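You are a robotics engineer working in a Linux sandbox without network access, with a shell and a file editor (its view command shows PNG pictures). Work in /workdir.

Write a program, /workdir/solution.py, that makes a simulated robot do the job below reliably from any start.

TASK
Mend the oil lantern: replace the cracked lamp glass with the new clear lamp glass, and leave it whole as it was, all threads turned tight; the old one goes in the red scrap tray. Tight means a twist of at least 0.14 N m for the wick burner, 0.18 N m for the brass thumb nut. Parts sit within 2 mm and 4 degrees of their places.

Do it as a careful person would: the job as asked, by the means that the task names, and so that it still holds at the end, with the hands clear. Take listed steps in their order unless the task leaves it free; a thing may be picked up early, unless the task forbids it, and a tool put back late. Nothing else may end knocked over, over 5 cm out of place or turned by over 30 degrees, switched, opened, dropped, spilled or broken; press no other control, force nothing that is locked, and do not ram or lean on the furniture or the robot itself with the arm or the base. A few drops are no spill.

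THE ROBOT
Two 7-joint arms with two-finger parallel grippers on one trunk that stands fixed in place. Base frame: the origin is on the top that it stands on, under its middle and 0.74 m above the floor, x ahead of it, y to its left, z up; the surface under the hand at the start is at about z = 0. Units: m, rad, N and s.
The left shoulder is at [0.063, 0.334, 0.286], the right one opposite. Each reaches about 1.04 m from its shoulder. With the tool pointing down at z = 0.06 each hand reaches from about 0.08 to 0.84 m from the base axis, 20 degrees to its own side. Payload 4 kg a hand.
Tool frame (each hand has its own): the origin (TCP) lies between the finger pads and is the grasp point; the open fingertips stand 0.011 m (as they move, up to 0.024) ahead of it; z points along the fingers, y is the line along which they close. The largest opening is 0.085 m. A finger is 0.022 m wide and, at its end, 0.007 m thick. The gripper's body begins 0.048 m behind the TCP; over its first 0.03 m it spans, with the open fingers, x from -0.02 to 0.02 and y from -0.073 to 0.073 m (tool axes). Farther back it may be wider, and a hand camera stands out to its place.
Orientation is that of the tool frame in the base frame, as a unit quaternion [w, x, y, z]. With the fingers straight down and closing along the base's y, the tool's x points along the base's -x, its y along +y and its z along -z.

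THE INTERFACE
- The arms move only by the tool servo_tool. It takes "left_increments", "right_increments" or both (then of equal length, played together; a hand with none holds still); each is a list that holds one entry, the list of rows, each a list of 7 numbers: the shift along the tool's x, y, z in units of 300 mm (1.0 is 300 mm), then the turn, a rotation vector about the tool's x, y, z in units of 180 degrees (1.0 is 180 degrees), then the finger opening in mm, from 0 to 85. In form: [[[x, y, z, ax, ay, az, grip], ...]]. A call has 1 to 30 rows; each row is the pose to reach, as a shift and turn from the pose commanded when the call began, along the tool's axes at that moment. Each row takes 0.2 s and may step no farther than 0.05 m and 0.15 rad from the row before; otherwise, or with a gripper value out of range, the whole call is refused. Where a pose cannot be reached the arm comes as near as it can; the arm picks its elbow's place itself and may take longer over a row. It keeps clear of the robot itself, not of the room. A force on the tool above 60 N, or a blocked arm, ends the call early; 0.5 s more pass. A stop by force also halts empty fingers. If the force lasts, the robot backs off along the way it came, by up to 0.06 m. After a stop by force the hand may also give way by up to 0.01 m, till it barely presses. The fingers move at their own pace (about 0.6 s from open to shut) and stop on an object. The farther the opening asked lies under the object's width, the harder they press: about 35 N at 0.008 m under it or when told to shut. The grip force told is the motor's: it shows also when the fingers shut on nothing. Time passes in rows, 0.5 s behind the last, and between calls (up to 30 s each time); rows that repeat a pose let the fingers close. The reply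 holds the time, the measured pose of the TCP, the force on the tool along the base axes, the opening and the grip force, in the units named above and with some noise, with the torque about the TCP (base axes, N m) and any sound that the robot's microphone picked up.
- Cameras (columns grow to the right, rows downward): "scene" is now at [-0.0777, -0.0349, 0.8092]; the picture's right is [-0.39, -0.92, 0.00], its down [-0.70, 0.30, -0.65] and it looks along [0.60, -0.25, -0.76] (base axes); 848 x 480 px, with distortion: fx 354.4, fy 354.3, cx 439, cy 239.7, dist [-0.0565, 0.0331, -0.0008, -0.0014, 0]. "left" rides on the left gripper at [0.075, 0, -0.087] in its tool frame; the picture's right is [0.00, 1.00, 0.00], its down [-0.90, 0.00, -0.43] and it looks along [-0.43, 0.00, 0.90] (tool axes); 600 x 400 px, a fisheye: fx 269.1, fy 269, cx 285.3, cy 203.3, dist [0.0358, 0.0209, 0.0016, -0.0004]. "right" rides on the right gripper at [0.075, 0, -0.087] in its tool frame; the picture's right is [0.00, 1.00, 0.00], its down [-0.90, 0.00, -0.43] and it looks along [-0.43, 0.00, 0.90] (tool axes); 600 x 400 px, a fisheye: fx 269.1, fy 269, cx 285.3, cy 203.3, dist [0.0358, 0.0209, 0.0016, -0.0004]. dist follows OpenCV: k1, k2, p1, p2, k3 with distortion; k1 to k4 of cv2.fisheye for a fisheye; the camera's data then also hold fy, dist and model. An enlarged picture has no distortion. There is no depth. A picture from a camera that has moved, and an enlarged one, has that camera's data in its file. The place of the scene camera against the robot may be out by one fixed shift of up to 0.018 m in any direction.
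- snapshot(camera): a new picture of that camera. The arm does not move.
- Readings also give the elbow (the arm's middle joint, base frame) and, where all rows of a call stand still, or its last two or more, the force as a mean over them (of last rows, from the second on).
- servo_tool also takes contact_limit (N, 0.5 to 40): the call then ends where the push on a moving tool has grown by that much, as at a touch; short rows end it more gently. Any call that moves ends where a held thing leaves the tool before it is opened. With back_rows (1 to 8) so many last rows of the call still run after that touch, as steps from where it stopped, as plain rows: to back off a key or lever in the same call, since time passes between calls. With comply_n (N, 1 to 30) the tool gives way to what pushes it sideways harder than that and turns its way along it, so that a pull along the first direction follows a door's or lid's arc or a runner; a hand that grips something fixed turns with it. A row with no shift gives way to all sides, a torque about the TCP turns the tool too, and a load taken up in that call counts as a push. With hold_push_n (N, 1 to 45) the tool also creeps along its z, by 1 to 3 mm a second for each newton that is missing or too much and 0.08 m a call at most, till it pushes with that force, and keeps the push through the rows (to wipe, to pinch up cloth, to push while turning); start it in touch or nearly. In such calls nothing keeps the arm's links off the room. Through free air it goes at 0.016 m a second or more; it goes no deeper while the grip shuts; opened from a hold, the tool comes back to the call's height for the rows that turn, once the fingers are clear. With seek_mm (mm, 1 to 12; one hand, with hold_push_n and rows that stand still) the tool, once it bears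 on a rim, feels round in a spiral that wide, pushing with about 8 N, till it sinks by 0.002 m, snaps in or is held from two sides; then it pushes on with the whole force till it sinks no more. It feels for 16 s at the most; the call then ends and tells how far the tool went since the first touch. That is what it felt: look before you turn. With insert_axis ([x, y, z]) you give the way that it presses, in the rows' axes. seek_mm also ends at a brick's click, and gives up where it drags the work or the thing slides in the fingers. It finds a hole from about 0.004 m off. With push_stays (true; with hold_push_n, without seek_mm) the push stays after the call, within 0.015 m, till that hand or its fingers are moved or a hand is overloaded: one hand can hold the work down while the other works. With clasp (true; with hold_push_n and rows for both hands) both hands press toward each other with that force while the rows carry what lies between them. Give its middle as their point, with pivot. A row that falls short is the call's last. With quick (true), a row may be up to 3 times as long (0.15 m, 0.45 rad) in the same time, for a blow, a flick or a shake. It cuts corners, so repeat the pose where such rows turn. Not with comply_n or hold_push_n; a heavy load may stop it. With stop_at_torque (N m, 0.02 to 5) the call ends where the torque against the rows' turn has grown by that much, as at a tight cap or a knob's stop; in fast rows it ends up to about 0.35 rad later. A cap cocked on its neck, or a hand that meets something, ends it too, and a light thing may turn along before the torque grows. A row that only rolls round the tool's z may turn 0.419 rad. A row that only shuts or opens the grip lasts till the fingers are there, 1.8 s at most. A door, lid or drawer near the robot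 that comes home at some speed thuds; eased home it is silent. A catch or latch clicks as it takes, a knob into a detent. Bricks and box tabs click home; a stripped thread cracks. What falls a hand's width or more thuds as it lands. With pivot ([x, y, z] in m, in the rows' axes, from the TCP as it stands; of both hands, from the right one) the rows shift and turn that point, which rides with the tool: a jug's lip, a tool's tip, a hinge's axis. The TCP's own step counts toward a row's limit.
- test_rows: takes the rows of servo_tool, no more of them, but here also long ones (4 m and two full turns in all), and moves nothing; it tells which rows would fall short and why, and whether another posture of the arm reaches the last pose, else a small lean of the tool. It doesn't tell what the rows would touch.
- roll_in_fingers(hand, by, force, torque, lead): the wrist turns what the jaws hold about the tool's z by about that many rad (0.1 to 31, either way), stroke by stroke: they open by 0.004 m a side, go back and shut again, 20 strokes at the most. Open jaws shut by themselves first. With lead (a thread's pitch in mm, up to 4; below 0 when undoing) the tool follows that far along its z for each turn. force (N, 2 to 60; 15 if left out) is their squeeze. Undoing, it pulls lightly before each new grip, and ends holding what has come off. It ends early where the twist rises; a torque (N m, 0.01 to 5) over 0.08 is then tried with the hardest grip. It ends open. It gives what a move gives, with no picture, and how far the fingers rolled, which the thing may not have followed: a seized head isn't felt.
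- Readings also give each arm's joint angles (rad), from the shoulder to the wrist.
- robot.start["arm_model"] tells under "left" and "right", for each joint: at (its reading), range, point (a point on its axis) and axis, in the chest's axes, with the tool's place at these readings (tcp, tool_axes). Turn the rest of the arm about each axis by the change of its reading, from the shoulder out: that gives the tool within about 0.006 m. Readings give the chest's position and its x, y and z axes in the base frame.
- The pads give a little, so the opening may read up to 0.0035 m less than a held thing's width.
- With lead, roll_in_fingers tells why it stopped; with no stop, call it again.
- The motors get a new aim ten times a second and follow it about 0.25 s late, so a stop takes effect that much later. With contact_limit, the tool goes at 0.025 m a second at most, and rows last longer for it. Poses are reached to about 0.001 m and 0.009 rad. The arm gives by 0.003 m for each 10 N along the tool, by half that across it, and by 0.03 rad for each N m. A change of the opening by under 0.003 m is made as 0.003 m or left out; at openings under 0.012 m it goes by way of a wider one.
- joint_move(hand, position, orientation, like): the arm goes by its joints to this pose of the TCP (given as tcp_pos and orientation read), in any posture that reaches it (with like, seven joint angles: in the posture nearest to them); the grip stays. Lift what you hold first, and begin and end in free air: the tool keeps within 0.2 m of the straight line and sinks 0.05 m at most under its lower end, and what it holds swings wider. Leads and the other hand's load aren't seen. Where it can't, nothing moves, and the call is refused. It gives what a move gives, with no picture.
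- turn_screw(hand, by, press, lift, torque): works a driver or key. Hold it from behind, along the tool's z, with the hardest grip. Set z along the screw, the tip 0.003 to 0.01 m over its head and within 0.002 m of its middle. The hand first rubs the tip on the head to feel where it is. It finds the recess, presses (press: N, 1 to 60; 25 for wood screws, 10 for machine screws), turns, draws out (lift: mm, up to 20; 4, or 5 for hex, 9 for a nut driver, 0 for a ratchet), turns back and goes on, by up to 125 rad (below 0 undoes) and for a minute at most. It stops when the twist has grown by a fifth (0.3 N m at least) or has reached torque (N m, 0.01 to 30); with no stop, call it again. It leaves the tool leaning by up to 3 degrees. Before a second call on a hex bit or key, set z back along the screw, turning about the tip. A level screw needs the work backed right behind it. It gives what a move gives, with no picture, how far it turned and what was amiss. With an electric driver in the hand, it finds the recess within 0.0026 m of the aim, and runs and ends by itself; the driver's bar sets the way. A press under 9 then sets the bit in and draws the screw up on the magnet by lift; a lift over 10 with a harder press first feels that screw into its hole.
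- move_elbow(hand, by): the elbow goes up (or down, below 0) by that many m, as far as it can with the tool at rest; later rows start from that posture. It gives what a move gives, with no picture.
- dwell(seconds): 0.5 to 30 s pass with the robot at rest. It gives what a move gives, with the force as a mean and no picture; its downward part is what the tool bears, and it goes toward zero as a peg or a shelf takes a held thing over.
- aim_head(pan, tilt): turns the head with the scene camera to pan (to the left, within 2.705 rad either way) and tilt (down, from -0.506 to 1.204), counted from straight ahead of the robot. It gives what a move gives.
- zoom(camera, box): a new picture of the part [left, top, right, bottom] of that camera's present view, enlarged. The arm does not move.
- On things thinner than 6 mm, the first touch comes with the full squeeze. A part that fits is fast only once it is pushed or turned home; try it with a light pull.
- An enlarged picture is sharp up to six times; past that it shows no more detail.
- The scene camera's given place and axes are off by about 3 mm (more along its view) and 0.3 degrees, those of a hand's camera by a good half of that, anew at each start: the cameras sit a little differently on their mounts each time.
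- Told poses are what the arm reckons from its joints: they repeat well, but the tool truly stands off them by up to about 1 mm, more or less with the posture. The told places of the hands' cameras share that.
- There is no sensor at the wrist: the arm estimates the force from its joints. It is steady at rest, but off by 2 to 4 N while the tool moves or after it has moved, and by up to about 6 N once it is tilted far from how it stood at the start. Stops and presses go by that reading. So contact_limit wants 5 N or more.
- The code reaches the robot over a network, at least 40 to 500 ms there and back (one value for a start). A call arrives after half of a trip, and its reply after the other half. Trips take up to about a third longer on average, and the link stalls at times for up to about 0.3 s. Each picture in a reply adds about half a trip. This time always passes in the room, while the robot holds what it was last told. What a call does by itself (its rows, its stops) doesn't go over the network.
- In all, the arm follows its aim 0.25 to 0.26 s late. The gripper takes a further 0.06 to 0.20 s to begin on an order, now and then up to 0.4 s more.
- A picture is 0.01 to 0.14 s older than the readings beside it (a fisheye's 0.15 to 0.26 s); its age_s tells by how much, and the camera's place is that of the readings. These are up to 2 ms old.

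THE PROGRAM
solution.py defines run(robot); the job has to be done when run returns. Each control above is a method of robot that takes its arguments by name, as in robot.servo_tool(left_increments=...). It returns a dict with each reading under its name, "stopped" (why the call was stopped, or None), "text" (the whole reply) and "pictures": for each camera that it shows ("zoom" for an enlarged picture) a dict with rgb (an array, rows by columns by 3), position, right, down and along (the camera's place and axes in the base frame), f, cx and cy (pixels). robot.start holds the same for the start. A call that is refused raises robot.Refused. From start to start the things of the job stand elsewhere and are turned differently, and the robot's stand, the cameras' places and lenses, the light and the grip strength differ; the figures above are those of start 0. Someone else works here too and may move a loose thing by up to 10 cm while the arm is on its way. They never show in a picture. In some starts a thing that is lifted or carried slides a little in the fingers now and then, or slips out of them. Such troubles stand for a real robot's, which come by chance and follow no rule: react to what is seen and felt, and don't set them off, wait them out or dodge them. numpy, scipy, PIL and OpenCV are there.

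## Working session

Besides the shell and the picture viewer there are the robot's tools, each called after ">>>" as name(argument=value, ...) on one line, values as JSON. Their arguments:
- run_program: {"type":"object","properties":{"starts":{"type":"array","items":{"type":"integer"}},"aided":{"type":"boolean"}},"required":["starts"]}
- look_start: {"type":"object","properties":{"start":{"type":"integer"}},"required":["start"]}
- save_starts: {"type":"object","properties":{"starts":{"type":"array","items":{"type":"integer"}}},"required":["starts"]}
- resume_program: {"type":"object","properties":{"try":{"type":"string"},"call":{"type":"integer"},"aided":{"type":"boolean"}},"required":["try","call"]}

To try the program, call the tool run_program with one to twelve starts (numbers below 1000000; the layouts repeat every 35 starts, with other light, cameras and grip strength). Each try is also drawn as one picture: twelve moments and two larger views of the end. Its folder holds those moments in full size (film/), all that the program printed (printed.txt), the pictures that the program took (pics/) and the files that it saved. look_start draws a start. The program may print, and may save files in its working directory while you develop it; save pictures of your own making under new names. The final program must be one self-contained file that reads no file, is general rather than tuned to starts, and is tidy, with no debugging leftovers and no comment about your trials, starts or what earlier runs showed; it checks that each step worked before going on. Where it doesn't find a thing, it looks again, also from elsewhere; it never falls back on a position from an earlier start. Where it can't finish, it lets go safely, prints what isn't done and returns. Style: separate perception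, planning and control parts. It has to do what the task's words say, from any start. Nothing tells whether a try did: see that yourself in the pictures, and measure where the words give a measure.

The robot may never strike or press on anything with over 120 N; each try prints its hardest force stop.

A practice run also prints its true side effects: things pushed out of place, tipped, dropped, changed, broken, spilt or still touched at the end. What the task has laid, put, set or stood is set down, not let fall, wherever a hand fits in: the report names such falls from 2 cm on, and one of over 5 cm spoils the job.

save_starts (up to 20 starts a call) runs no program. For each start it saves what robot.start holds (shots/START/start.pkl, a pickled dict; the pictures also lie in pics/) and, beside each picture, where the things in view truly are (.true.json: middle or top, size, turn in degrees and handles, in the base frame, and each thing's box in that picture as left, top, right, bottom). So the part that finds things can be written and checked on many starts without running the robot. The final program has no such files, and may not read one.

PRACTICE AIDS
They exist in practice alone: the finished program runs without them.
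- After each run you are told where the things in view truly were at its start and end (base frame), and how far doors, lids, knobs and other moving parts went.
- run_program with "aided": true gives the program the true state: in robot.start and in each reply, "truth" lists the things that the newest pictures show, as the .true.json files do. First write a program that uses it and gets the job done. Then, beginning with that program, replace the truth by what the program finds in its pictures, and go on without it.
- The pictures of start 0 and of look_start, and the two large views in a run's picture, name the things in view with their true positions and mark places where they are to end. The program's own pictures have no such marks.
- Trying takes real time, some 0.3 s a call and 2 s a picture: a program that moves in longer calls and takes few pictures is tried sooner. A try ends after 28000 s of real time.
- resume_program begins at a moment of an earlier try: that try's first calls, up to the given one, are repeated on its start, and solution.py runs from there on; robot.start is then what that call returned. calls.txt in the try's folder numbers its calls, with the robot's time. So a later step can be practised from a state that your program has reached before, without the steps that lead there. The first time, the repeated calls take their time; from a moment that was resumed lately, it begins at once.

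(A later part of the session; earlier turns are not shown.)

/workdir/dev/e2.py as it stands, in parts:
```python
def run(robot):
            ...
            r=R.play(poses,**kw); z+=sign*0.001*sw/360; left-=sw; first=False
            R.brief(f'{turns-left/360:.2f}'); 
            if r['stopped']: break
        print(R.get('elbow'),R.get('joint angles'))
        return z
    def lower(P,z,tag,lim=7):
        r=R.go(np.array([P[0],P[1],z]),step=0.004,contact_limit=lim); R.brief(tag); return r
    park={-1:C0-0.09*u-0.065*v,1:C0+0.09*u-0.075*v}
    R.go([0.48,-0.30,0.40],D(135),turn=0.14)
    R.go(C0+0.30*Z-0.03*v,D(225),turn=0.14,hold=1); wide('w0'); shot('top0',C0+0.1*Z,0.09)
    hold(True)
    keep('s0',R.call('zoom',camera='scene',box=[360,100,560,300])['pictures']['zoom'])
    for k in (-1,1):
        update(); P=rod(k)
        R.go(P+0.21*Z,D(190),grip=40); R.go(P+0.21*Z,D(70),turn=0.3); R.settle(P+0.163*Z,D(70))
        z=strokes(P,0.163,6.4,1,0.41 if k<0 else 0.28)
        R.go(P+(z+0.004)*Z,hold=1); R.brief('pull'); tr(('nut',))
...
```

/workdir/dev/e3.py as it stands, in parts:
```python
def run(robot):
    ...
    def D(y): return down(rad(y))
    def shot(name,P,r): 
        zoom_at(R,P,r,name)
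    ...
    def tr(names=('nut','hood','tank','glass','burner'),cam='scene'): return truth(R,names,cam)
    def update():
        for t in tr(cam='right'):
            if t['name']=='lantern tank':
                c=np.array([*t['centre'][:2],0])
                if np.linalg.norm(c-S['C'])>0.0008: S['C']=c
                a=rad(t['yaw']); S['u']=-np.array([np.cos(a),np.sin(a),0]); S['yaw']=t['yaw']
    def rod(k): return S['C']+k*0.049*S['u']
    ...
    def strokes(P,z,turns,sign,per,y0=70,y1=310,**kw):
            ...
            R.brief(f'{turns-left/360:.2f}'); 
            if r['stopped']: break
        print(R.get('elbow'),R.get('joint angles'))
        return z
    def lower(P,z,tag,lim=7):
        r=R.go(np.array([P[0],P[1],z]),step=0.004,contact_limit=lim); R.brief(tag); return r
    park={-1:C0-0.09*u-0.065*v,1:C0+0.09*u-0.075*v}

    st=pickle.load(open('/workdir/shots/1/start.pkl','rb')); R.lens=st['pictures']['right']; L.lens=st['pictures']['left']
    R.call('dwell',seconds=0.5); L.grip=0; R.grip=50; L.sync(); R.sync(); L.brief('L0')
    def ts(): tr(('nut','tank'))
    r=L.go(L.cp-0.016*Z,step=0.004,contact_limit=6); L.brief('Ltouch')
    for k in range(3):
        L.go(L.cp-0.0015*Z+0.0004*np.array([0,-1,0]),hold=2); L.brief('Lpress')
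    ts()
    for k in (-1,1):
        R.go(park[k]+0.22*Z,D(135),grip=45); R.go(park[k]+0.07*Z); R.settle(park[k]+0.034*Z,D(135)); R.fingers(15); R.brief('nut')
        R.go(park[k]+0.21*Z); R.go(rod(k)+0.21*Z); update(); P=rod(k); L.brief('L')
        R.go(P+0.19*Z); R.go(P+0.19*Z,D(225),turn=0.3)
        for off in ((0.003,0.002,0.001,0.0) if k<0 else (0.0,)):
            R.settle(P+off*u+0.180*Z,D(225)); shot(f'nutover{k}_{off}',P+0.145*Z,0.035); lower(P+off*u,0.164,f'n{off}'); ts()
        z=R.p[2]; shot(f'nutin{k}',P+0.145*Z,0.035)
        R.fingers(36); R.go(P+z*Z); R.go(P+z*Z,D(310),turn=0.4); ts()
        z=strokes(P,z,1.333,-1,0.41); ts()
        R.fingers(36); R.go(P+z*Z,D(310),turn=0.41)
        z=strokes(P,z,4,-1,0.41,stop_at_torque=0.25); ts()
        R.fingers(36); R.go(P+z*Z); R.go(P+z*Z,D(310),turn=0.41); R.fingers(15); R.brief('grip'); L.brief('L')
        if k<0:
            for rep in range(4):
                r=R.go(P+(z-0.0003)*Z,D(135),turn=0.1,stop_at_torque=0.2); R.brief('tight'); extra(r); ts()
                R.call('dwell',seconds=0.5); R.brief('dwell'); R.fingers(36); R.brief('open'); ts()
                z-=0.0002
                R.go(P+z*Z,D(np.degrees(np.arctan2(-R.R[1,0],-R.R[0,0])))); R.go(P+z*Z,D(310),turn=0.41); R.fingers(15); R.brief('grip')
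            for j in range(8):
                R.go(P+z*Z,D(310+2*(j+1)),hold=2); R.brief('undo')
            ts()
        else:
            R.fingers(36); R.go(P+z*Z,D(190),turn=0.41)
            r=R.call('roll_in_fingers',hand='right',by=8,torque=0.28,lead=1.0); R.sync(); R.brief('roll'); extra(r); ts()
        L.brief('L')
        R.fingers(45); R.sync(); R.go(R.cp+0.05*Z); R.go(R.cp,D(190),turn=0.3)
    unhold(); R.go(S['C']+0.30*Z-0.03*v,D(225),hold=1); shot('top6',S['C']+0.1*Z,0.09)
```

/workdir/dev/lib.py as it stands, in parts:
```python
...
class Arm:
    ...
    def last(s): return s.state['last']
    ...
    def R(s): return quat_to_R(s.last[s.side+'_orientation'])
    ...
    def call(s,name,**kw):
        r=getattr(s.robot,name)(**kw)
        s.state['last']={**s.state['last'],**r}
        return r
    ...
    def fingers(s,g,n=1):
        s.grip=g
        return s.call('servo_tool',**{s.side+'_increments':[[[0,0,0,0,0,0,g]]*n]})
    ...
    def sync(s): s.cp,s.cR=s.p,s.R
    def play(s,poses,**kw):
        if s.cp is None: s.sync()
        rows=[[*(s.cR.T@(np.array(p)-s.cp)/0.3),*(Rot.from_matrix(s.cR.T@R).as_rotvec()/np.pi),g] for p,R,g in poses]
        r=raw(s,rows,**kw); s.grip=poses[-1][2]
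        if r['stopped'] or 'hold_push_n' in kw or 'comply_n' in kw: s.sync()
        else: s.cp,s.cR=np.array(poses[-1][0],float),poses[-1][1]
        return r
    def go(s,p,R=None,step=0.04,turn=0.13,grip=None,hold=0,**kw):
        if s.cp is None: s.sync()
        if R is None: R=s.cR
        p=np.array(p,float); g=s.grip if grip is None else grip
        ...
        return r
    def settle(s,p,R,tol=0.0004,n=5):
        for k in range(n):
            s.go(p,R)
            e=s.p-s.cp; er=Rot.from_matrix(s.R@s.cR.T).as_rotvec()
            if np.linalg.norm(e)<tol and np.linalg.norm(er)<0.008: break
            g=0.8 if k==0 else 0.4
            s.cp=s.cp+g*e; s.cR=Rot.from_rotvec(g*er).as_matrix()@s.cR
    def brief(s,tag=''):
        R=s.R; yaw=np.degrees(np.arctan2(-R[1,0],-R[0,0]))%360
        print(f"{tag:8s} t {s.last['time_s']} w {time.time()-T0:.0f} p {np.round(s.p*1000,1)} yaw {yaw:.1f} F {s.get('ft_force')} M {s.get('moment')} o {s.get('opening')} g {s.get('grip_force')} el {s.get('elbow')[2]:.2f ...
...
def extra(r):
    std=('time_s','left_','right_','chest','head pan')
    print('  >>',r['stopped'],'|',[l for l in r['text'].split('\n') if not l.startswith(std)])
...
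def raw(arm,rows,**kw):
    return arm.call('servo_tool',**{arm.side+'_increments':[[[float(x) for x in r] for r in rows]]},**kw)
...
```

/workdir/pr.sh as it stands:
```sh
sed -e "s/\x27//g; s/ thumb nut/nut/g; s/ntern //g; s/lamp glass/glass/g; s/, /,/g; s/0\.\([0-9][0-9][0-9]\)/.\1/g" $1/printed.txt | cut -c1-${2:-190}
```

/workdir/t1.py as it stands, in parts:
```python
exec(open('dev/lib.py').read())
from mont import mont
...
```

```bash
cd /workdir; sh pr.sh runs/011_start1 170
```

```text
L0       t 413.4 w 957 p [ 592.6 -212.6   64.5] yaw 275.0 F [1.5,-2.1,-2.4] M [-0.51,0.06,-0.21] o 0.0 g 33.9 el 0.47 j7 -.988 
Ltouch   t 415.1 w 960 p [ 592.9 -212.2   55.3] yaw 275.0 F [1.4,-0.9,-1.1] M [-0.4,-0.08,-0.36] o 0.0 g 33.5 el 0.46 j7 -.969 stopped in row 4 (left hand): the force on 
Lpress   t 416.5 w 964 p [ 593.  -212.6   55.7] yaw 275.0 F [1.4,0.8,1.3] M [-0.39,-0.09,-0.28] o 0.0 g 33.8 el 0.46 j7 -.969 
Lpress   t 417.9 w 967 p [ 593.  -212.6   55.6] yaw 274.8 F [0.2,2.6,4.0] M [-0.41,-0.07,-0.33] o 0.0 g 33.5 el 0.46 j7 -.967 
Lpress   t 419.5 w 970 p [ 593.  -212.6   55.6] yaw 274.8 F [-0.2,3.1,5.3] M [-0.39,-0.05,-0.33] o 0.0 g 34.3 el 0.46 j7 -.965 
  truth: [(nut,[0.57,-.379,.018],-169.0,0),(nut,[0.45,-.244,.018],-170.0,0),(tank,[.556,-.275,.071],130.0,0)]
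nut      t 431.8 w 996 p [ 449.1 -244.2   34.3] yaw 135.0 F [0.4,0.8,1.0] M [-0.19,-0.07,0.15] o .0248 g 37.2 el 0.62 j7 -.634 
  truth: [(glass,[.556,-.275,.081],18.0,0),(hood,[.555,-.275,.149],130.0,0),(ick burner,[.556,-.275,.052],130.0,0),(nut,[0.57,-.379,.018],-169.0,0),(nut,[.524,-.226,.193]
L        t 434.9 w 1008 p [ 593.  -212.6   55.6] yaw 275.0 F [-0.3,4.3,5.8] M [-0.39,-0.05,-0.39] o 0.0 g 33.8 el 0.46 j7 -.967 
n.003   t 445.3 w 1040 p [ 525.8 -239.3  175.3] yaw 225.0 F [-0.6,1.1,0.6] M [-0.12,-0.06,0.1] o .0248 g 37.4 el 0.62 j7 .175 stopped in row 3 (right hand): the force on 
  truth: [(nut,[0.57,-.379,.018],-169.0,0),(nut,[.526,-.239,.159],-80.0,1),(tank,[.556,-.275,.071],130.0,0)]
n.002   t 452.8 w 1066 p [ 525.  -238.5  173.7] yaw 225.0 F [-0.3,2.0,0.7] M [-0.28,0.03,0.14] o .0248 g 37.3 el 0.62 j7 .173 stopped in row 4 (right hand): the force on 
  truth: [(nut,[0.57,-.379,.018],-169.0,0),(nut,[.525,-.238,.158],-80.0,1),(tank,[.556,-.275,.071],130.0,0)]
n.001   t 460.2 w 1091 p [ 524.9 -237.6  174.5] yaw 225.0 F [-0.3,-0.1,1.2] M [0.07,-0.19,0.05] o .0248 g 37.1 el 0.63 j7 .168 stopped in row 4 (right hand): the force on
  truth: [(nut,[0.57,-.379,.018],-169.0,0),(nut,[.525,-.238,.158],-80.0,1),(tank,[.556,-.275,.071],130.0,0)]
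n0.0     t 463.7 w 1106 p [ 524.  -237.8  169. ] yaw 225.0 F [-1.7,0.9,3.2] M [-0.1,0.03,0.18] o .0248 g 36.3 el 0.62 j7 .175 stopped in row 4 (right hand): the force on 
  truth: [(nut,[0.57,-.379,.018],-169.0,0),(nut,[.524,-.237,.153],-80.0,0),(tank,[.556,-.275,.071],130.0,0)]
  truth: [(nut,[0.57,-.379,.018],-169.0,0),(nut,[.524,-.237,.153],-80.0,0),(tank,[.555,-.275,.071],130.0,0)]
0.67     t 474.9 w 1147 p [ 525.3 -235.4  169.9] yaw 70.1 F [-5.0,3.7,0.8] M [-0.32,-0.09,0.18] o .0253 g 37.6 el 0.55 j7 -1.361 
1.33     t 484.1 w 1175 p [ 525.7 -235.   169.1] yaw 69.9 F [-3.6,3.1,-0.2] M [0.14,0.23,0.09] o .0253 g 38.0 el 0.54 j7 -1.33 
[.2678,-.0671,.5401] [.932,.908,1.4,1.644,-.908,1.395,-1.33]
  truth: [(nut,[0.57,-.379,.018],-169.0,0),(nut,[.525,-.237,.153],159.0,1),(tank,[.554,-.274,.072],128.0,1)]
0.67     t 490.4 w 1193 p [ 522.9 -238.5  168. ] yaw 314.0 F [1.2,3.5,1.2] M [-0.09,0.09,0.12] o .0253 g 37.5 el 0.34 j7 -3.063 
1.33     t 498.8 w 1219 p [ 521.4 -236.3  169. ] yaw 314.4 F [-5.4,7.0,8.5] M [0.02,-0.04,0.09] o .0248 g 36.9 el 0.34 j7 -3.061 
2.00     t 510.9 w 1248 p [ 521.4 -236.8  168. ] yaw 314.2 F [-3.5,7.1,5.5] M [-0.34,-0.13,0.16] o .0253 g 37.6 el 0.34 j7 -3.06 
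2.67     t 520.1 w 1272 p [ 521.8 -237.2  166.6] yaw 314.1 F [-4.1,5.3,4.7] M [-0.15,-0.32,0.16] o .0253 g 37.8 el 0.34 j7 -3.061 
3.33     t 529.8 w 1291 p [ 522.2 -237.3  166.8] yaw 314.5 F [-4.1,5.4,5.0] M [-0.03,-0.04,0.08] o .0248 g 37.0 el 0.34 j7 -3.056 
4.00     t 540.1 w 1317 p [ 521.5 -238.1  164.5] yaw 314.2 F [-3.5,6.5,2.9] M [-0.37,-0.02,0.01] o .0253 g 38.3 el 0.34 j7 -3.056 
[.341,-.0207,.3381] [.869,1.433,2.061,1.672,-1.367,2.04,-3.056]
  truth: [(nut,[0.57,-.379,.018],-169.0,0),(nut,[.522,-.238,.149],40.0,0),(tank,[.553,-.275,.072],129.0,0)]
grip     t 546.0 w 1330 p [ 521.1 -237.5  163.6] yaw 313.7 F [1.1,4.6,0.6] M [-0.29,-0.02,0.08] o .0253 g 37.3 el 0.33 j7 -3.065 
L        t 546.0 w 1330 p [ 593.2 -212.6   55.6] yaw 275.1 F [1.1,-0.5,-0.1] M [-0.35,-0.19,-0.09] o 0.0 g 33.3 el 0.46 j7 -.972 
tight    t 547.9 w 1335 p [ 519.1 -238.6  163.9] yaw 313.3 F [0.6,6.2,1.6] M [-0.59,0.19,0.12] o .0253 g 37.3 el 0.33 j7 -3.063 
  >> None | [right hand out of reach,approached as far as the arm can: row 1 (row 1: joint 6,7 at its end (1 is at the shoulder); short by .001 m and .087 rad),"right joi
  truth: [(nut,[0.57,-.379,.018],-169.0,0),(nut,[.519,-.238,.149],39.0,0),(tank,[.551,-.275,.071],131.0,0)]
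dwell    t 549.6 w 1341 p [ 518.9 -238.5  163.8] yaw 313.3 F [0.1,6.8,1.5] M [-0.43,0.35,0.12] o .0253 g 37.7 el 0.34 j7 -3.063 
open     t 551.0 w 1344 p [ 519.6 -239.9  163.8] yaw 313.3 F [0.1,3.7,1.5] M [-0.6,-0.08,0.01] o .0363 g 0.1 el 0.33 j7 -3.061 
  truth: [(nut,[0.57,-.379,.018],-169.0,0),(nut,[.518,-.238,.148],40.0,0),(tank,[.551,-.275,.071],131.0,0)]
grip     t 559.2 w 1354 p [ 519.7 -239.9  163.9] yaw 128.6 F [1.5,1.6,0.0] M [-0.24,0.02,0.09] o .0253 g 37.7 el 0.53 j7 -.248 
tight    t 568.4 w 1376 p [ 518.6 -237.3  164.9] yaw 313.5 F [-1.1,4.8,2.0] M [0.08,0.06,0.01] o .0253 g 37.9 el 0.34 j7 -3.061 
  >> None | ["right joints allow a turn about the tools z of: [0.0,-6.283]"]
  truth: [(nut,[0.57,-.379,.018],-169.0,0),(nut,[0.52,-.239,.149],-135.0,1),(tank,[.551,-.275,.072],130.0,1)]
dwell    t 570.1 w 1380 p [ 518.7 -237.5  164.9] yaw 313.5 F [-1.1,4.6,2.3] M [0.04,0.01,0.01] o .0253 g 37.6 el 0.34 j7 -3.061 
open     t 572.4 w 1384 p [ 518.2 -236.9  163.7] yaw 313.4 F [0.0,0.7,0.9] M [-0.07,-0.12,0.1] o .0368 g 0.0 el 0.34 j7 -3.067 
  truth: [(nut,[0.57,-.379,.018],-169.0,0),(nut,[.519,-.237,.148],-135.0,0),(tank,[.551,-.274,.071],130.0,0)]
grip     t 580.9 w 1396 p [ 519.3 -239.1  163.9] yaw 128.5 F [0.8,3.7,-0.2] M [-0.16,-0.07,0.05] o .0253 g 36.6 el 0.53 j7 -.258 
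tight    t 592.5 w 1425 p [ 518.5 -237.6  164.7] yaw 313.5 F [-2.4,4.0,4.4] M [-0.02,-0.1,0.1] o .0253 g 37.1 el 0.34 j7 -3.061 
  >> None | ["right joints allow a turn about the tools z of: [0.0,-6.283]"]
  truth: [(nut,[0.57,-.379,.018],-169.0,0),(nut,[0.52,-.239,.149],50.0,1),(tank,[.551,-.275,.072],130.0,1)]
dwell    t 594.2 w 1431 p [ 518.5 -237.7  164.7] yaw 313.5 F [-2.7,4.0,4.8] M [-0.02,-0.08,0.11] o .0253 g 37.1 el 0.34 j7 -3.061 
open     t 596.3 w 1436 p [ 518.  -237.7  164.9] yaw 313.3 F [-0.1,-0.2,0.3] M [-0.13,-0.12,0.13] o .0363 g 0.1 el 0.33 j7 -3.065 
  truth: [(nut,[0.57,-.379,.018],-169.0,0),(nut,[.519,-.237,.147],51.0,0),(tank,[.551,-.274,.071],131.0,0)]
grip     t 604.7 w 1453 p [ 519.9 -239.5  163.9] yaw 128.0 F [0.2,3.1,1.9] M [-0.18,-0.12,0.05] o .0248 g 37.6 el 0.53 j7 -.258 
tight    t 615.1 w 1488 p [ 519.  -236.8  165.1] yaw 313.3 F [-1.5,3.8,3.8] M [0.0,-0.05,0.1] o .0248 g 37.1 el 0.34 j7 -3.067 
  >> None | ["right joints allow a turn about the tools z of: [0.0,-6.283]"]
  truth: [(nut,[0.57,-.379,.018],-169.0,0),(nut,[.521,-.238,.148],-124.0,1),(tank,[.552,-.275,.072],130.0,1)]
dwell    t 616.8 w 1496 p [ 518.8 -237.1  165. ] yaw 313.3 F [-2.2,3.7,4.2] M [-0.05,-0.05,0.09] o .0248 g 37.3 el 0.34 j7 -3.065 
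open     t 619.1 w 1502 p [ 518.6 -236.6  164.6] yaw 313.3 F [0.8,0.1,0.9] M [-0.07,0.07,0.18] o .0363 g 0.0 el 0.33 j7 -3.07 
  truth: [(nut,[0.57,-.379,.018],-169.0,0),(nut,[.519,-.237,.147],-124.0,0),(tank,[.551,-.274,.071],130.0,0)]
grip     t 627.5 w 1517 p [ 519.7 -239.   163.4] yaw 128.3 F [-0.1,2.4,0.2] M [-0.14,-0.14,0.15] o .0253 g 38.0 el 0.53 j7 -.257 
undo     t 628.9 w 1521 p [ 519.4 -239.2  163.4] yaw 130.1 F [-0.4,3.2,0.7] M [-0.19,-0.14,0.15] o .0253 g 38.1 el 0.53 j7 -.227 
undo     t 630.4 w 1525 p [ 519.5 -239.1  163.4] yaw 132.1 F [-0.5,1.2,0.8] M [-0.19,-0.14,0.18] o .0253 g 37.7 el 0.53 j7 -.197 
undo     t 631.9 w 1529 p [ 519.5 -239.   163.4] yaw 134.2 F [-0.7,-0.1,0.8] M [-0.06,-0.03,0.17] o .0253 g 38.0 el 0.53 j7 -.164 
undo     t 633.3 w 1534 p [ 519.5 -239.   163.4] yaw 136.1 F [-0.3,0.9,0.0] M [-0.09,-0.23,0.22] o .0253 g 37.9 el 0.54 j7 -.136 
undo     t 634.7 w 1539 p [ 519.5 -239.   163.4] yaw 138.2 F [-0.4,2.6,0.3] M [-0.04,-0.27,0.06] o .0253 g 37.8 el 0.54 j7 -.105 
undo     t 636.1 w 1544 p [ 519.3 -239.1  163.4] yaw 140.4 F [-0.3,3.2,0.9] M [-0.16,-0.24,0.11] o .0253 g 37.9 el 0.54 j7 -.065 
undo     t 637.5 w 1548 p [ 519.3 -239.   163.4] yaw 142.3 F [-0.7,0.4,0.6] M [0.03,-0.07,0.04] o .0253 g 37.8 el 0.54 j7 -.035 
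undo     t 638.9 w 1553 p [ 519.3 -239.   163.4] yaw 144.3 F [0.1,2.6,0.2] M [-0.15,-0.23,0.1] o .0253 g 37.4 el 0.54 j7 -.007 
  truth: [(nut,[0.57,-.379,.018],-169.0,0),(nut,[.518,-.237,.147],-108.0,0),(tank,[0.55,-.274,.071],131.0,0)]
L        t 638.9 w 1555 p [ 593.2 -212.6   55.5] yaw 275.1 F [1.3,-0.7,0.5] M [-0.27,-0.15,-0.13] o 0.0 g 33.4 el 0.46 j7 -.972 
nut      t 652.4 w 1576 p [ 569.2 -378.7   34.8] yaw 135.2 F [0.3,-0.1,2.4] M [-0.15,-0.15,0.11] o .0248 g 37.2 el 0.46 j7 .173 
  truth: [(glass,[0.55,-.274,.081],21.0,0),(hood,[.551,-.274,.149],131.0,0),(ick burner,[0.55,-.274,.052],131.0,0),(nut,[.588,-.314,.194],-169.0,0),(nut,[.518,-.237,.147]
L        t 656.1 w 1584 p [ 593.2 -212.7   55.6] yaw 275.1 F [1.0,-1.3,0.9] M [-0.1,-0.1,-0.09] o 0.0 g 33.5 el 0.46 j7 -.972 
n0.0     t 667.7 w 1603 p [ 582.  -311.7  169.7] yaw 224.8 F [-0.6,-0.1,2.9] M [-0.03,0.0,0.11] o .0248 g 37.2 el 0.63 j7 .859 stopped in row 5 (right hand): the force on
  truth: [(nut,[.583,-.311,.153],-79.0,0),(nut,[.518,-.237,.147],-108.0,0),(tank,[0.55,-.274,.071],131.0,0)]
  truth: [(nut,[.583,-.311,.153],-79.0,0),(nut,[.518,-.237,.147],-108.0,0),(tank,[0.55,-.274,.071],131.0,0)]
0.67     t 678.9 w 1629 p [ 583.2 -310.9  169.7] yaw 69.9 F [3.0,-1.4,0.9] M [-0.24,-0.29,0.06] o .0253 g 37.6 el 0.49 j7 -1.18 
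1.33     t 687.4 w 1654 p [ 582.5 -311.   168.8] yaw 70.5 F [1.1,-3.0,-1.0] M [-0.18,-0.01,0.08] o .0253 g 37.9 el 0.54 j7 -1.276 
[.3301,-.1302,.5399] [.667,.908,1.26,1.477,-.867,1.381,-1.276]
  truth: [(nut,[.583,-0.31,.152],160.0,0),(nut,[.518,-.237,.147],-108.0,0),(tank,[.551,-.274,.071],132.0,0)]
0.67     t 693.7 w 1672 p [ 581.  -311.4  167.9] yaw 313.5 F [3.0,2.1,0.8] M [-0.53,-0.04,0.1] o .0253 g 37.3 el 0.34 j7 -3.06 
1.33     t 703.8 w 1714 p [ 581.9 -310.2  169.3] yaw 313.3 F [3.6,-2.3,2.3] M [-0.29,0.1,0.12] o .0248 g 37.1 el 0.34 j7 -3.065 
2.00     t 713.5 w 1748 p [ 583.6 -312.9  171.7] yaw 313.2 F [3.9,-4.7,5.4] M [-0.29,0.0,0.24] o .0253 g 38.2 el 0.34 j7 -3.067 
2.67     t 723.0 w 1781 p [ 582.  -315.1  169. ] yaw 313.2 F [2.7,-4.8,5.4] M [-0.2,-0.15,0.19] o .0253 g 37.5 el 0.34 j7 -3.063 
3.33     t 732.9 w 1822 p [ 580.9 -314.1  166.4] yaw 313.3 F [3.9,-4.5,4.2] M [-0.24,0.02,0.14] o .0253 g 37.6 el 0.34 j7 -3.056 
4.00     t 742.5 w 1861 p [ 580.8 -312.4  165.4] yaw 313.3 F [2.4,-3.9,2.6] M [-0.06,-0.11,0.02] o .0253 g 37.7 el 0.34 j7 -3.058 
[.3999,-.0891,.3421] [.651,1.422,2.019,1.491,-1.45,2.019,-3.058]
  truth: [(nut,[.582,-.313,.149],44.0,1),(nut,[.522,-.235,.147],-113.0,1),(tank,[.553,-.274,.072],127.0,1)]
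grip     t 748.5 w 1879 p [ 580.2 -312.9  164.9] yaw 313.0 F [0.3,0.6,1.5] M [0.03,-0.23,0.08] o .0253 g 37.9 el 0.34 j7 -3.06 
L        t 748.5 w 1879 p [ 593.2 -212.6   55.6] yaw 275.1 F [0.8,-0.5,2.3] M [0.11,0.02,-0.21] o 0.0 g 33.8 el 0.46 j7 -.972 
roll     t 795.1 w 2037 p [ 579.6 -318.5  164.6] yaw 34.6 F [-1.3,2.0,0.7] M [-0.5,-0.26,0.08] o .0375 g 0.1 el 0.59 j7 -2.105 
  >> None | [fingers rolled: 7.994,strokes: 4]
  truth: [(nut,[0.58,-.318,.147],-54.0,0),(nut,[.525,-.237,.147],-116.0,0),(tank,[.552,-.278,.071],124.0,0)]
L        t 795.1 w 2040 p [ 593.2 -212.6   55.5] yaw 275.1 F [0.8,-0.7,2.3] M [0.11,0.06,-0.21] o 0.0 g 33.9 el 0.46 j7 -.972 
```

```bash
cd /workdir; python3 - <<'E'
s=open('dev/lib.py').read()
s=s.replace("""        if r['stopped'] or 'hold_push_n' in kw or 'comply_n' in kw: s.sync()
        else: s.cp,s.cR=np.array(poses[-1][0],float),poses[-1][1]
""","""        if r['stopped'] or 'hold_push_n' in kw or 'comply_n' in kw: s.sync()
        elif 'out of reach' in r['text']: extra(r); s.sync()
        else:
            s.cp,s.cR=np.array(poses[-1][0],float),poses[-1][1]
            if np.linalg.norm(s.cp-s.p)>0.004: print('   deviation',s.side,(s.p-s.cp)*1000); extra(r)
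""")
s=s.replace("    def settle(s","""    def yaw(s): return np.degrees(np.arctan2(-s.cR[1,0],-s.cR[0,0]))%360
    def spin(s,y,per=23.5,dz=0,**kw):
        y0=s.yaw(); n=int(max(1,np.ceil(abs(y-y0)/per)))
        poses=[(s.cp+[0,0,dz*k/n],s.cR@Rot.from_euler('z',-(y-y0)*k/n,degrees=True).as_matrix(),s.grip) for k in range(1,n+1)]
        for i in range(0,n,30):
            r=s.play(poses[i:i+30],**kw)
            if r['stopped']: break
        return r
    def settle(s""")
open('dev/lib.py','w').write(s)
s=open('dev/e2.py').read()
head=s[:s.index("    R.go([0.48,-0.30,0.40]")]
body='''
    st=pickle.load(open('/workdir/shots/1/start.pkl','rb')); R.lens=st['pictures']['right']; L.lens=st['pictures']['left']
    R.call('dwell',seconds=0.5); L.grip=0; R.grip=50; L.sync(); R.sync(); L.brief('L0')
    def ts(): tr(('nut','tank'))
    update()
    vv=np.array([-S['u'][1],S['u'][0],0])
    tcp=S['C']+0.049*vv+0.036*Z-RL@np.array([0.011,0,0.024])
    L.go(L.cp+0.004*Z); L.settle(tcp+0.008*Z,RL,tol=0.001); L.brief('Lover')
    r=L.go(L.cp-0.016*Z,step=0.004,contact_limit=6); L.brief('Ltouch')
    for k in range(3):
        L.go(L.cp-0.003*Z+0.0005*np.array([0,-1,0]),hold=2); L.brief('Lpress')
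    ts()
    k=-1
    R.go(park[k]+0.22*Z,D(135),grip=45); R.go(park[k]+0.07*Z); R.settle(park[k]+0.034*Z,D(135)); R.fingers(15); R.brief('nut')
    R.go(park[k]+0.21*Z); R.go(rod(k)+0.21*Z); update(); P=rod(k); L.brief('L')
    R.go(P+0.19*Z); R.spin(225)
    for j,off in enumerate((0.0025*u,0.002*v,-0.0012*u)):
        R.settle(P+off+0.180*Z,D(225)); shot(f'nutover{j}',P+0.145*Z,0.035); lower(P+off,0.164,f'n{j}'); ts()
        r=raw(R,[[0,0,0,0,0,0,15]]*(3 if j<2 else 10),hold_push_n=10,**({'seek_mm':4} if j<2 else {})); R.sync(); extra(r); R.brief('seek'); ts(); shot(f'nutin{j}',P+0.145*Z,0.035)
        if j<2: R.go(R.cp+0.012*Z)
    R.fingers(36); R.sync(); update(); P=rod(k); ts()
    R.spin(300); z=0.1685; R.settle(P+z*Z,D(300))
    z=strokes(P,z,1.222,-1,0.41,80,300); ts()
    R.fingers(36); R.spin(300)
    z=strokes(P,z,4.277,-1,0.41,80,300,stop_at_torque=0.25); ts()
    for rep in range(6):
        R.fingers(36); R.spin(300); R.settle(P+0.163*Z,D(300)); R.fingers(15); R.brief('grip')
        r=R.spin(100,per=7,stop_at_torque=0.2); R.brief('tight'); extra(r); ts()
        if r['stopped']: break
    R.call('dwell',seconds=0.5); R.brief('dwell'); R.fingers(36); R.brief('open'); ts()
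    R.spin(220); R.settle(P+0.163*Z,D(220)); R.fingers(15); R.brief('grip')
    for j in range(10):
        R.spin(R.yaw()-5); R.brief('more'); extra(R.last) if 'crack' in R.last['text'] or 'sound' in R.last['text'] else None
        if j%2: ts()
    R.fingers(36); R.brief('open'); ts(); R.fingers(15); R.brief('grip')
    for j in range(10):
        R.spin(R.yaw()+4); R.brief('undo')
        if j%2: ts()
    R.fingers(36); R.brief('open'); R.spin(190)
    r=R.call('roll_in_fingers',hand='right',by=2,torque=0.3,lead=1.0); R.sync(); R.brief('roll'); extra(r); ts()
    R.spin(190); R.fingers(15); R.brief('grip')
    for j in range(8):
        R.spin(R.yaw()+4); R.brief('undo')
    ts(); R.fingers(45); L.brief('L')
    L.go(L.cp+0.02*Z); L.brief('L'); r=L.go(L.cp-0.12*RL[:,2]+0.06*Z); L.brief('L'); extra(r)
'''
open('dev/e3.py','w').write(head+body)
E
cat dev/lib.py dev/e3.py > solution.py; python3 -m py_compile solution.py
```

```text
(no output)
```

>>> resume_program(try="010_start1", call=219, aided=true)

```text
start 1: the program ran to its end; ended at 658 s after 151 calls; force stops 0; side effects: ln hood is still touched; picture: runs/012_start1/film.png
truly, at the start (base frame, m): clear lamp glass middle [0.46, -0.139, 0.045], turned 23.0 degrees; lantern hood middle [0.559, -0.262, 0.149], turned 135.0 degrees; brass thumb nut middle [0.593, -0.296, 0.147], turned 135.0 degrees; brass thumb nut middle [0.524, -0.227, 0.147], turned 135.0 degrees; cracked lamp glass middle [0.559, -0.262, 0.081], turned 135.0 degrees; red scrap tray top [0.707, -0.382, 0.004], turned 135.0 degrees; lantern leaflet middle [0.403, -0.427, 0.133], turned 129.0 degrees; notched end panel middle [0.258, 0.039, 0.092], turned 135.0 degrees; notched end panel middle [0.216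, -0.003, 0.092], turned 135.0 degrees; lantern tank middle [0.559, -0.262, 0.071], turned 135.0 degrees
truly, at the end (base frame, m): clear lamp glass middle [0.547, -0.274, 0.081], turned 16.0 degrees; lantern hood middle [0.548, -0.275, 0.149], turned 127.0 degrees; wick burner middle [0.548, -0.275, 0.052], turned 127.0 degrees; brass thumb nut middle [0.57, -0.379, 0.018], turned -169.0 degrees; brass thumb nut middle [0.65, -0.314, 0.018], turned 64.0 degrees; cracked lamp glass middle [0.708, -0.383, 0.049], turned 135.0 degrees; red scrap tray top [0.708, -0.382, 0.004], turned 135.0 degrees; lantern tank middle [0.548, -0.275, 0.071], turned 127.0 degrees; lantern leaflet middle [0.403, -0.427, 0.133], turned 129.0 degrees; red scrap tray middle [0.708, -0.382, 0.015], turned 135.0 degrees; notched end panel middle [0.258, 0.039, 0.092], turned 135.0 degrees; notched end panel middle [0.216, -0.003, 0.092], turned 135.0 degrees; clear wide panel middle [0.173, -0.046, 0.092], turned 135.0 degrees; clear wide panel middle [0.131, -0.088, 0.092], turned 135.0 degrees
 -0.588 
roll     t 641.3 w 854 p [ 518.4 -235.8  165.8] yaw 189.9 F [0.8, 1.2, 1.1] M [-0.18, 0.13, 0.12] o 0.0 g 34.0 el 0.53 j7 -0.836 the grip shut on nothing
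  >> the grip shut on nothing | ['fingers rolled: 0.0', 'strokes: 0', 'stopped: the grip shut on nothing']
  truth: [(' thumb nut', [0.57, -0.379, 0.018], -169.0, 0), (' thumb nut', [0.65, -0.314, 0.018], 64.0, 180), ('ntern tank', [0.547, -0.275, 0.071], 127.0, 0)]
grip     t 644.4 w 865 p [ 518.5 -235.7  165.7] yaw 189.9 F [0.9, 1.0, 0.5] M [-0.21, 0.15, 0.09] o 0.0147 g 0.1 el 0.53 j7 -0.836 
undo     t 645.4 w 868 p [ 518.4 -235.8  165.8] yaw 194.1 F [0.6, 0.6, 0.5] M [-0.12, -0.01, 0.12] o 0.0147 g 0.0 el 0.53 j7 -0.77 
undo     t 646.5 w 870 p [ 518.4 -235.9  165.8] yaw 197.9 F [0.0, 0.1, 0.1] M [-0.15, -0.07, 0.14] o 0.0147 g 0.0 el 0.53 j7 -0.709 
undo     t 647.5 w 872 p [ 518.6 -235.8  165.9] yaw 202.0 F [-1.6, -0.1, 0.4] M [0.01, -0.24, 0.17] o 0.0147 g 0.0 el 0.52 j7 -0.642 
undo     t 648.5 w 875 p [ 518.4 -235.7  165.8] yaw 205.9 F [0.0, 0.4, 1.1] M [-0.05, -0.09, 0.19] o 0.0147 g 0.0 el 0.52 j7 -0.588 
undo     t 649.6 w 877 p [ 518.3 -235.7  165.8] yaw 210.0 F [1.0, 1.1, 1.9] M [-0.19, 0.19, 0.15] o 0.0147 g 0.0 el 0.52 j7 -0.524 
undo     t 650.5 w 880 p [ 518.5 -235.6  165.9] yaw 213.9 F [-0.8, 1.0, 0.8] M [-0.13, -0.15, 0.08] o 0.0147 g 0.2 el 0.51 j7 -0.461 
undo     t 651.5 w 882 p [ 518.5 -235.6  165.9] yaw 217.9 F [-1.7, 0.9, -0.4] M [-0.17, -0.38, -0.02] o 0.0147 g 0.1 el 0.51 j7 -0.396 
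undo     t 652.5 w 886 p [ 518.2 -235.7  165.6] yaw 221.8 F [0.1, 0.5, 0.4] M [-0.08, -0.03, 0.14] o 0.0147 g 0.0 el 0.51 j7 -0.326 
  truth: [(' thumb nut', [0.57, -0.379, 0.018], -169.0, 0), (' thumb nut', [0.65, -0.314, 0.018], 64.0, 180), ('ntern tank', [0.547, -0.275, 0.071], 127.0, 0)]
L        t 654.4 w 891 p [ 593.9 -232.4   58.8] yaw 274.6 F [-0.1, -1.9, 0.4] M [-0.05, -0.14, 0.23] o 0.0 g 33.8 el 0.46 j7 -0.998 
   deviation left [ 0.8 -0.6  8.7]
  >> None | ["left joints allow a turn about the tool's z of: [5.76, -1.92]"]
L        t 655.5 w 893 p [ 593.3 -232.3   78.4] yaw 274.6 F [-0.6, -1.5, 0.9] M [-0.02, -0.13, 0.01] o 0.0 g 33.8 el 0.47 j7 -1.042 
   deviation left [0.4673 0.7758 8.2708]
  >> None | ["left joints allow a turn about the tool's z of: [5.934, -1.92]"]
L        t 657.5 w 898 p [ 584.4 -133.   206.8] yaw 274.6 F [0.5, -1.7, -0.4] M [-0.23, -0.1, -0.19] o 0.0 g 33.9 el 0.58 j7 -1.164 
  >> None | ["left joints allow a turn about the tool's z of: [5.934, -1.92]"]
```

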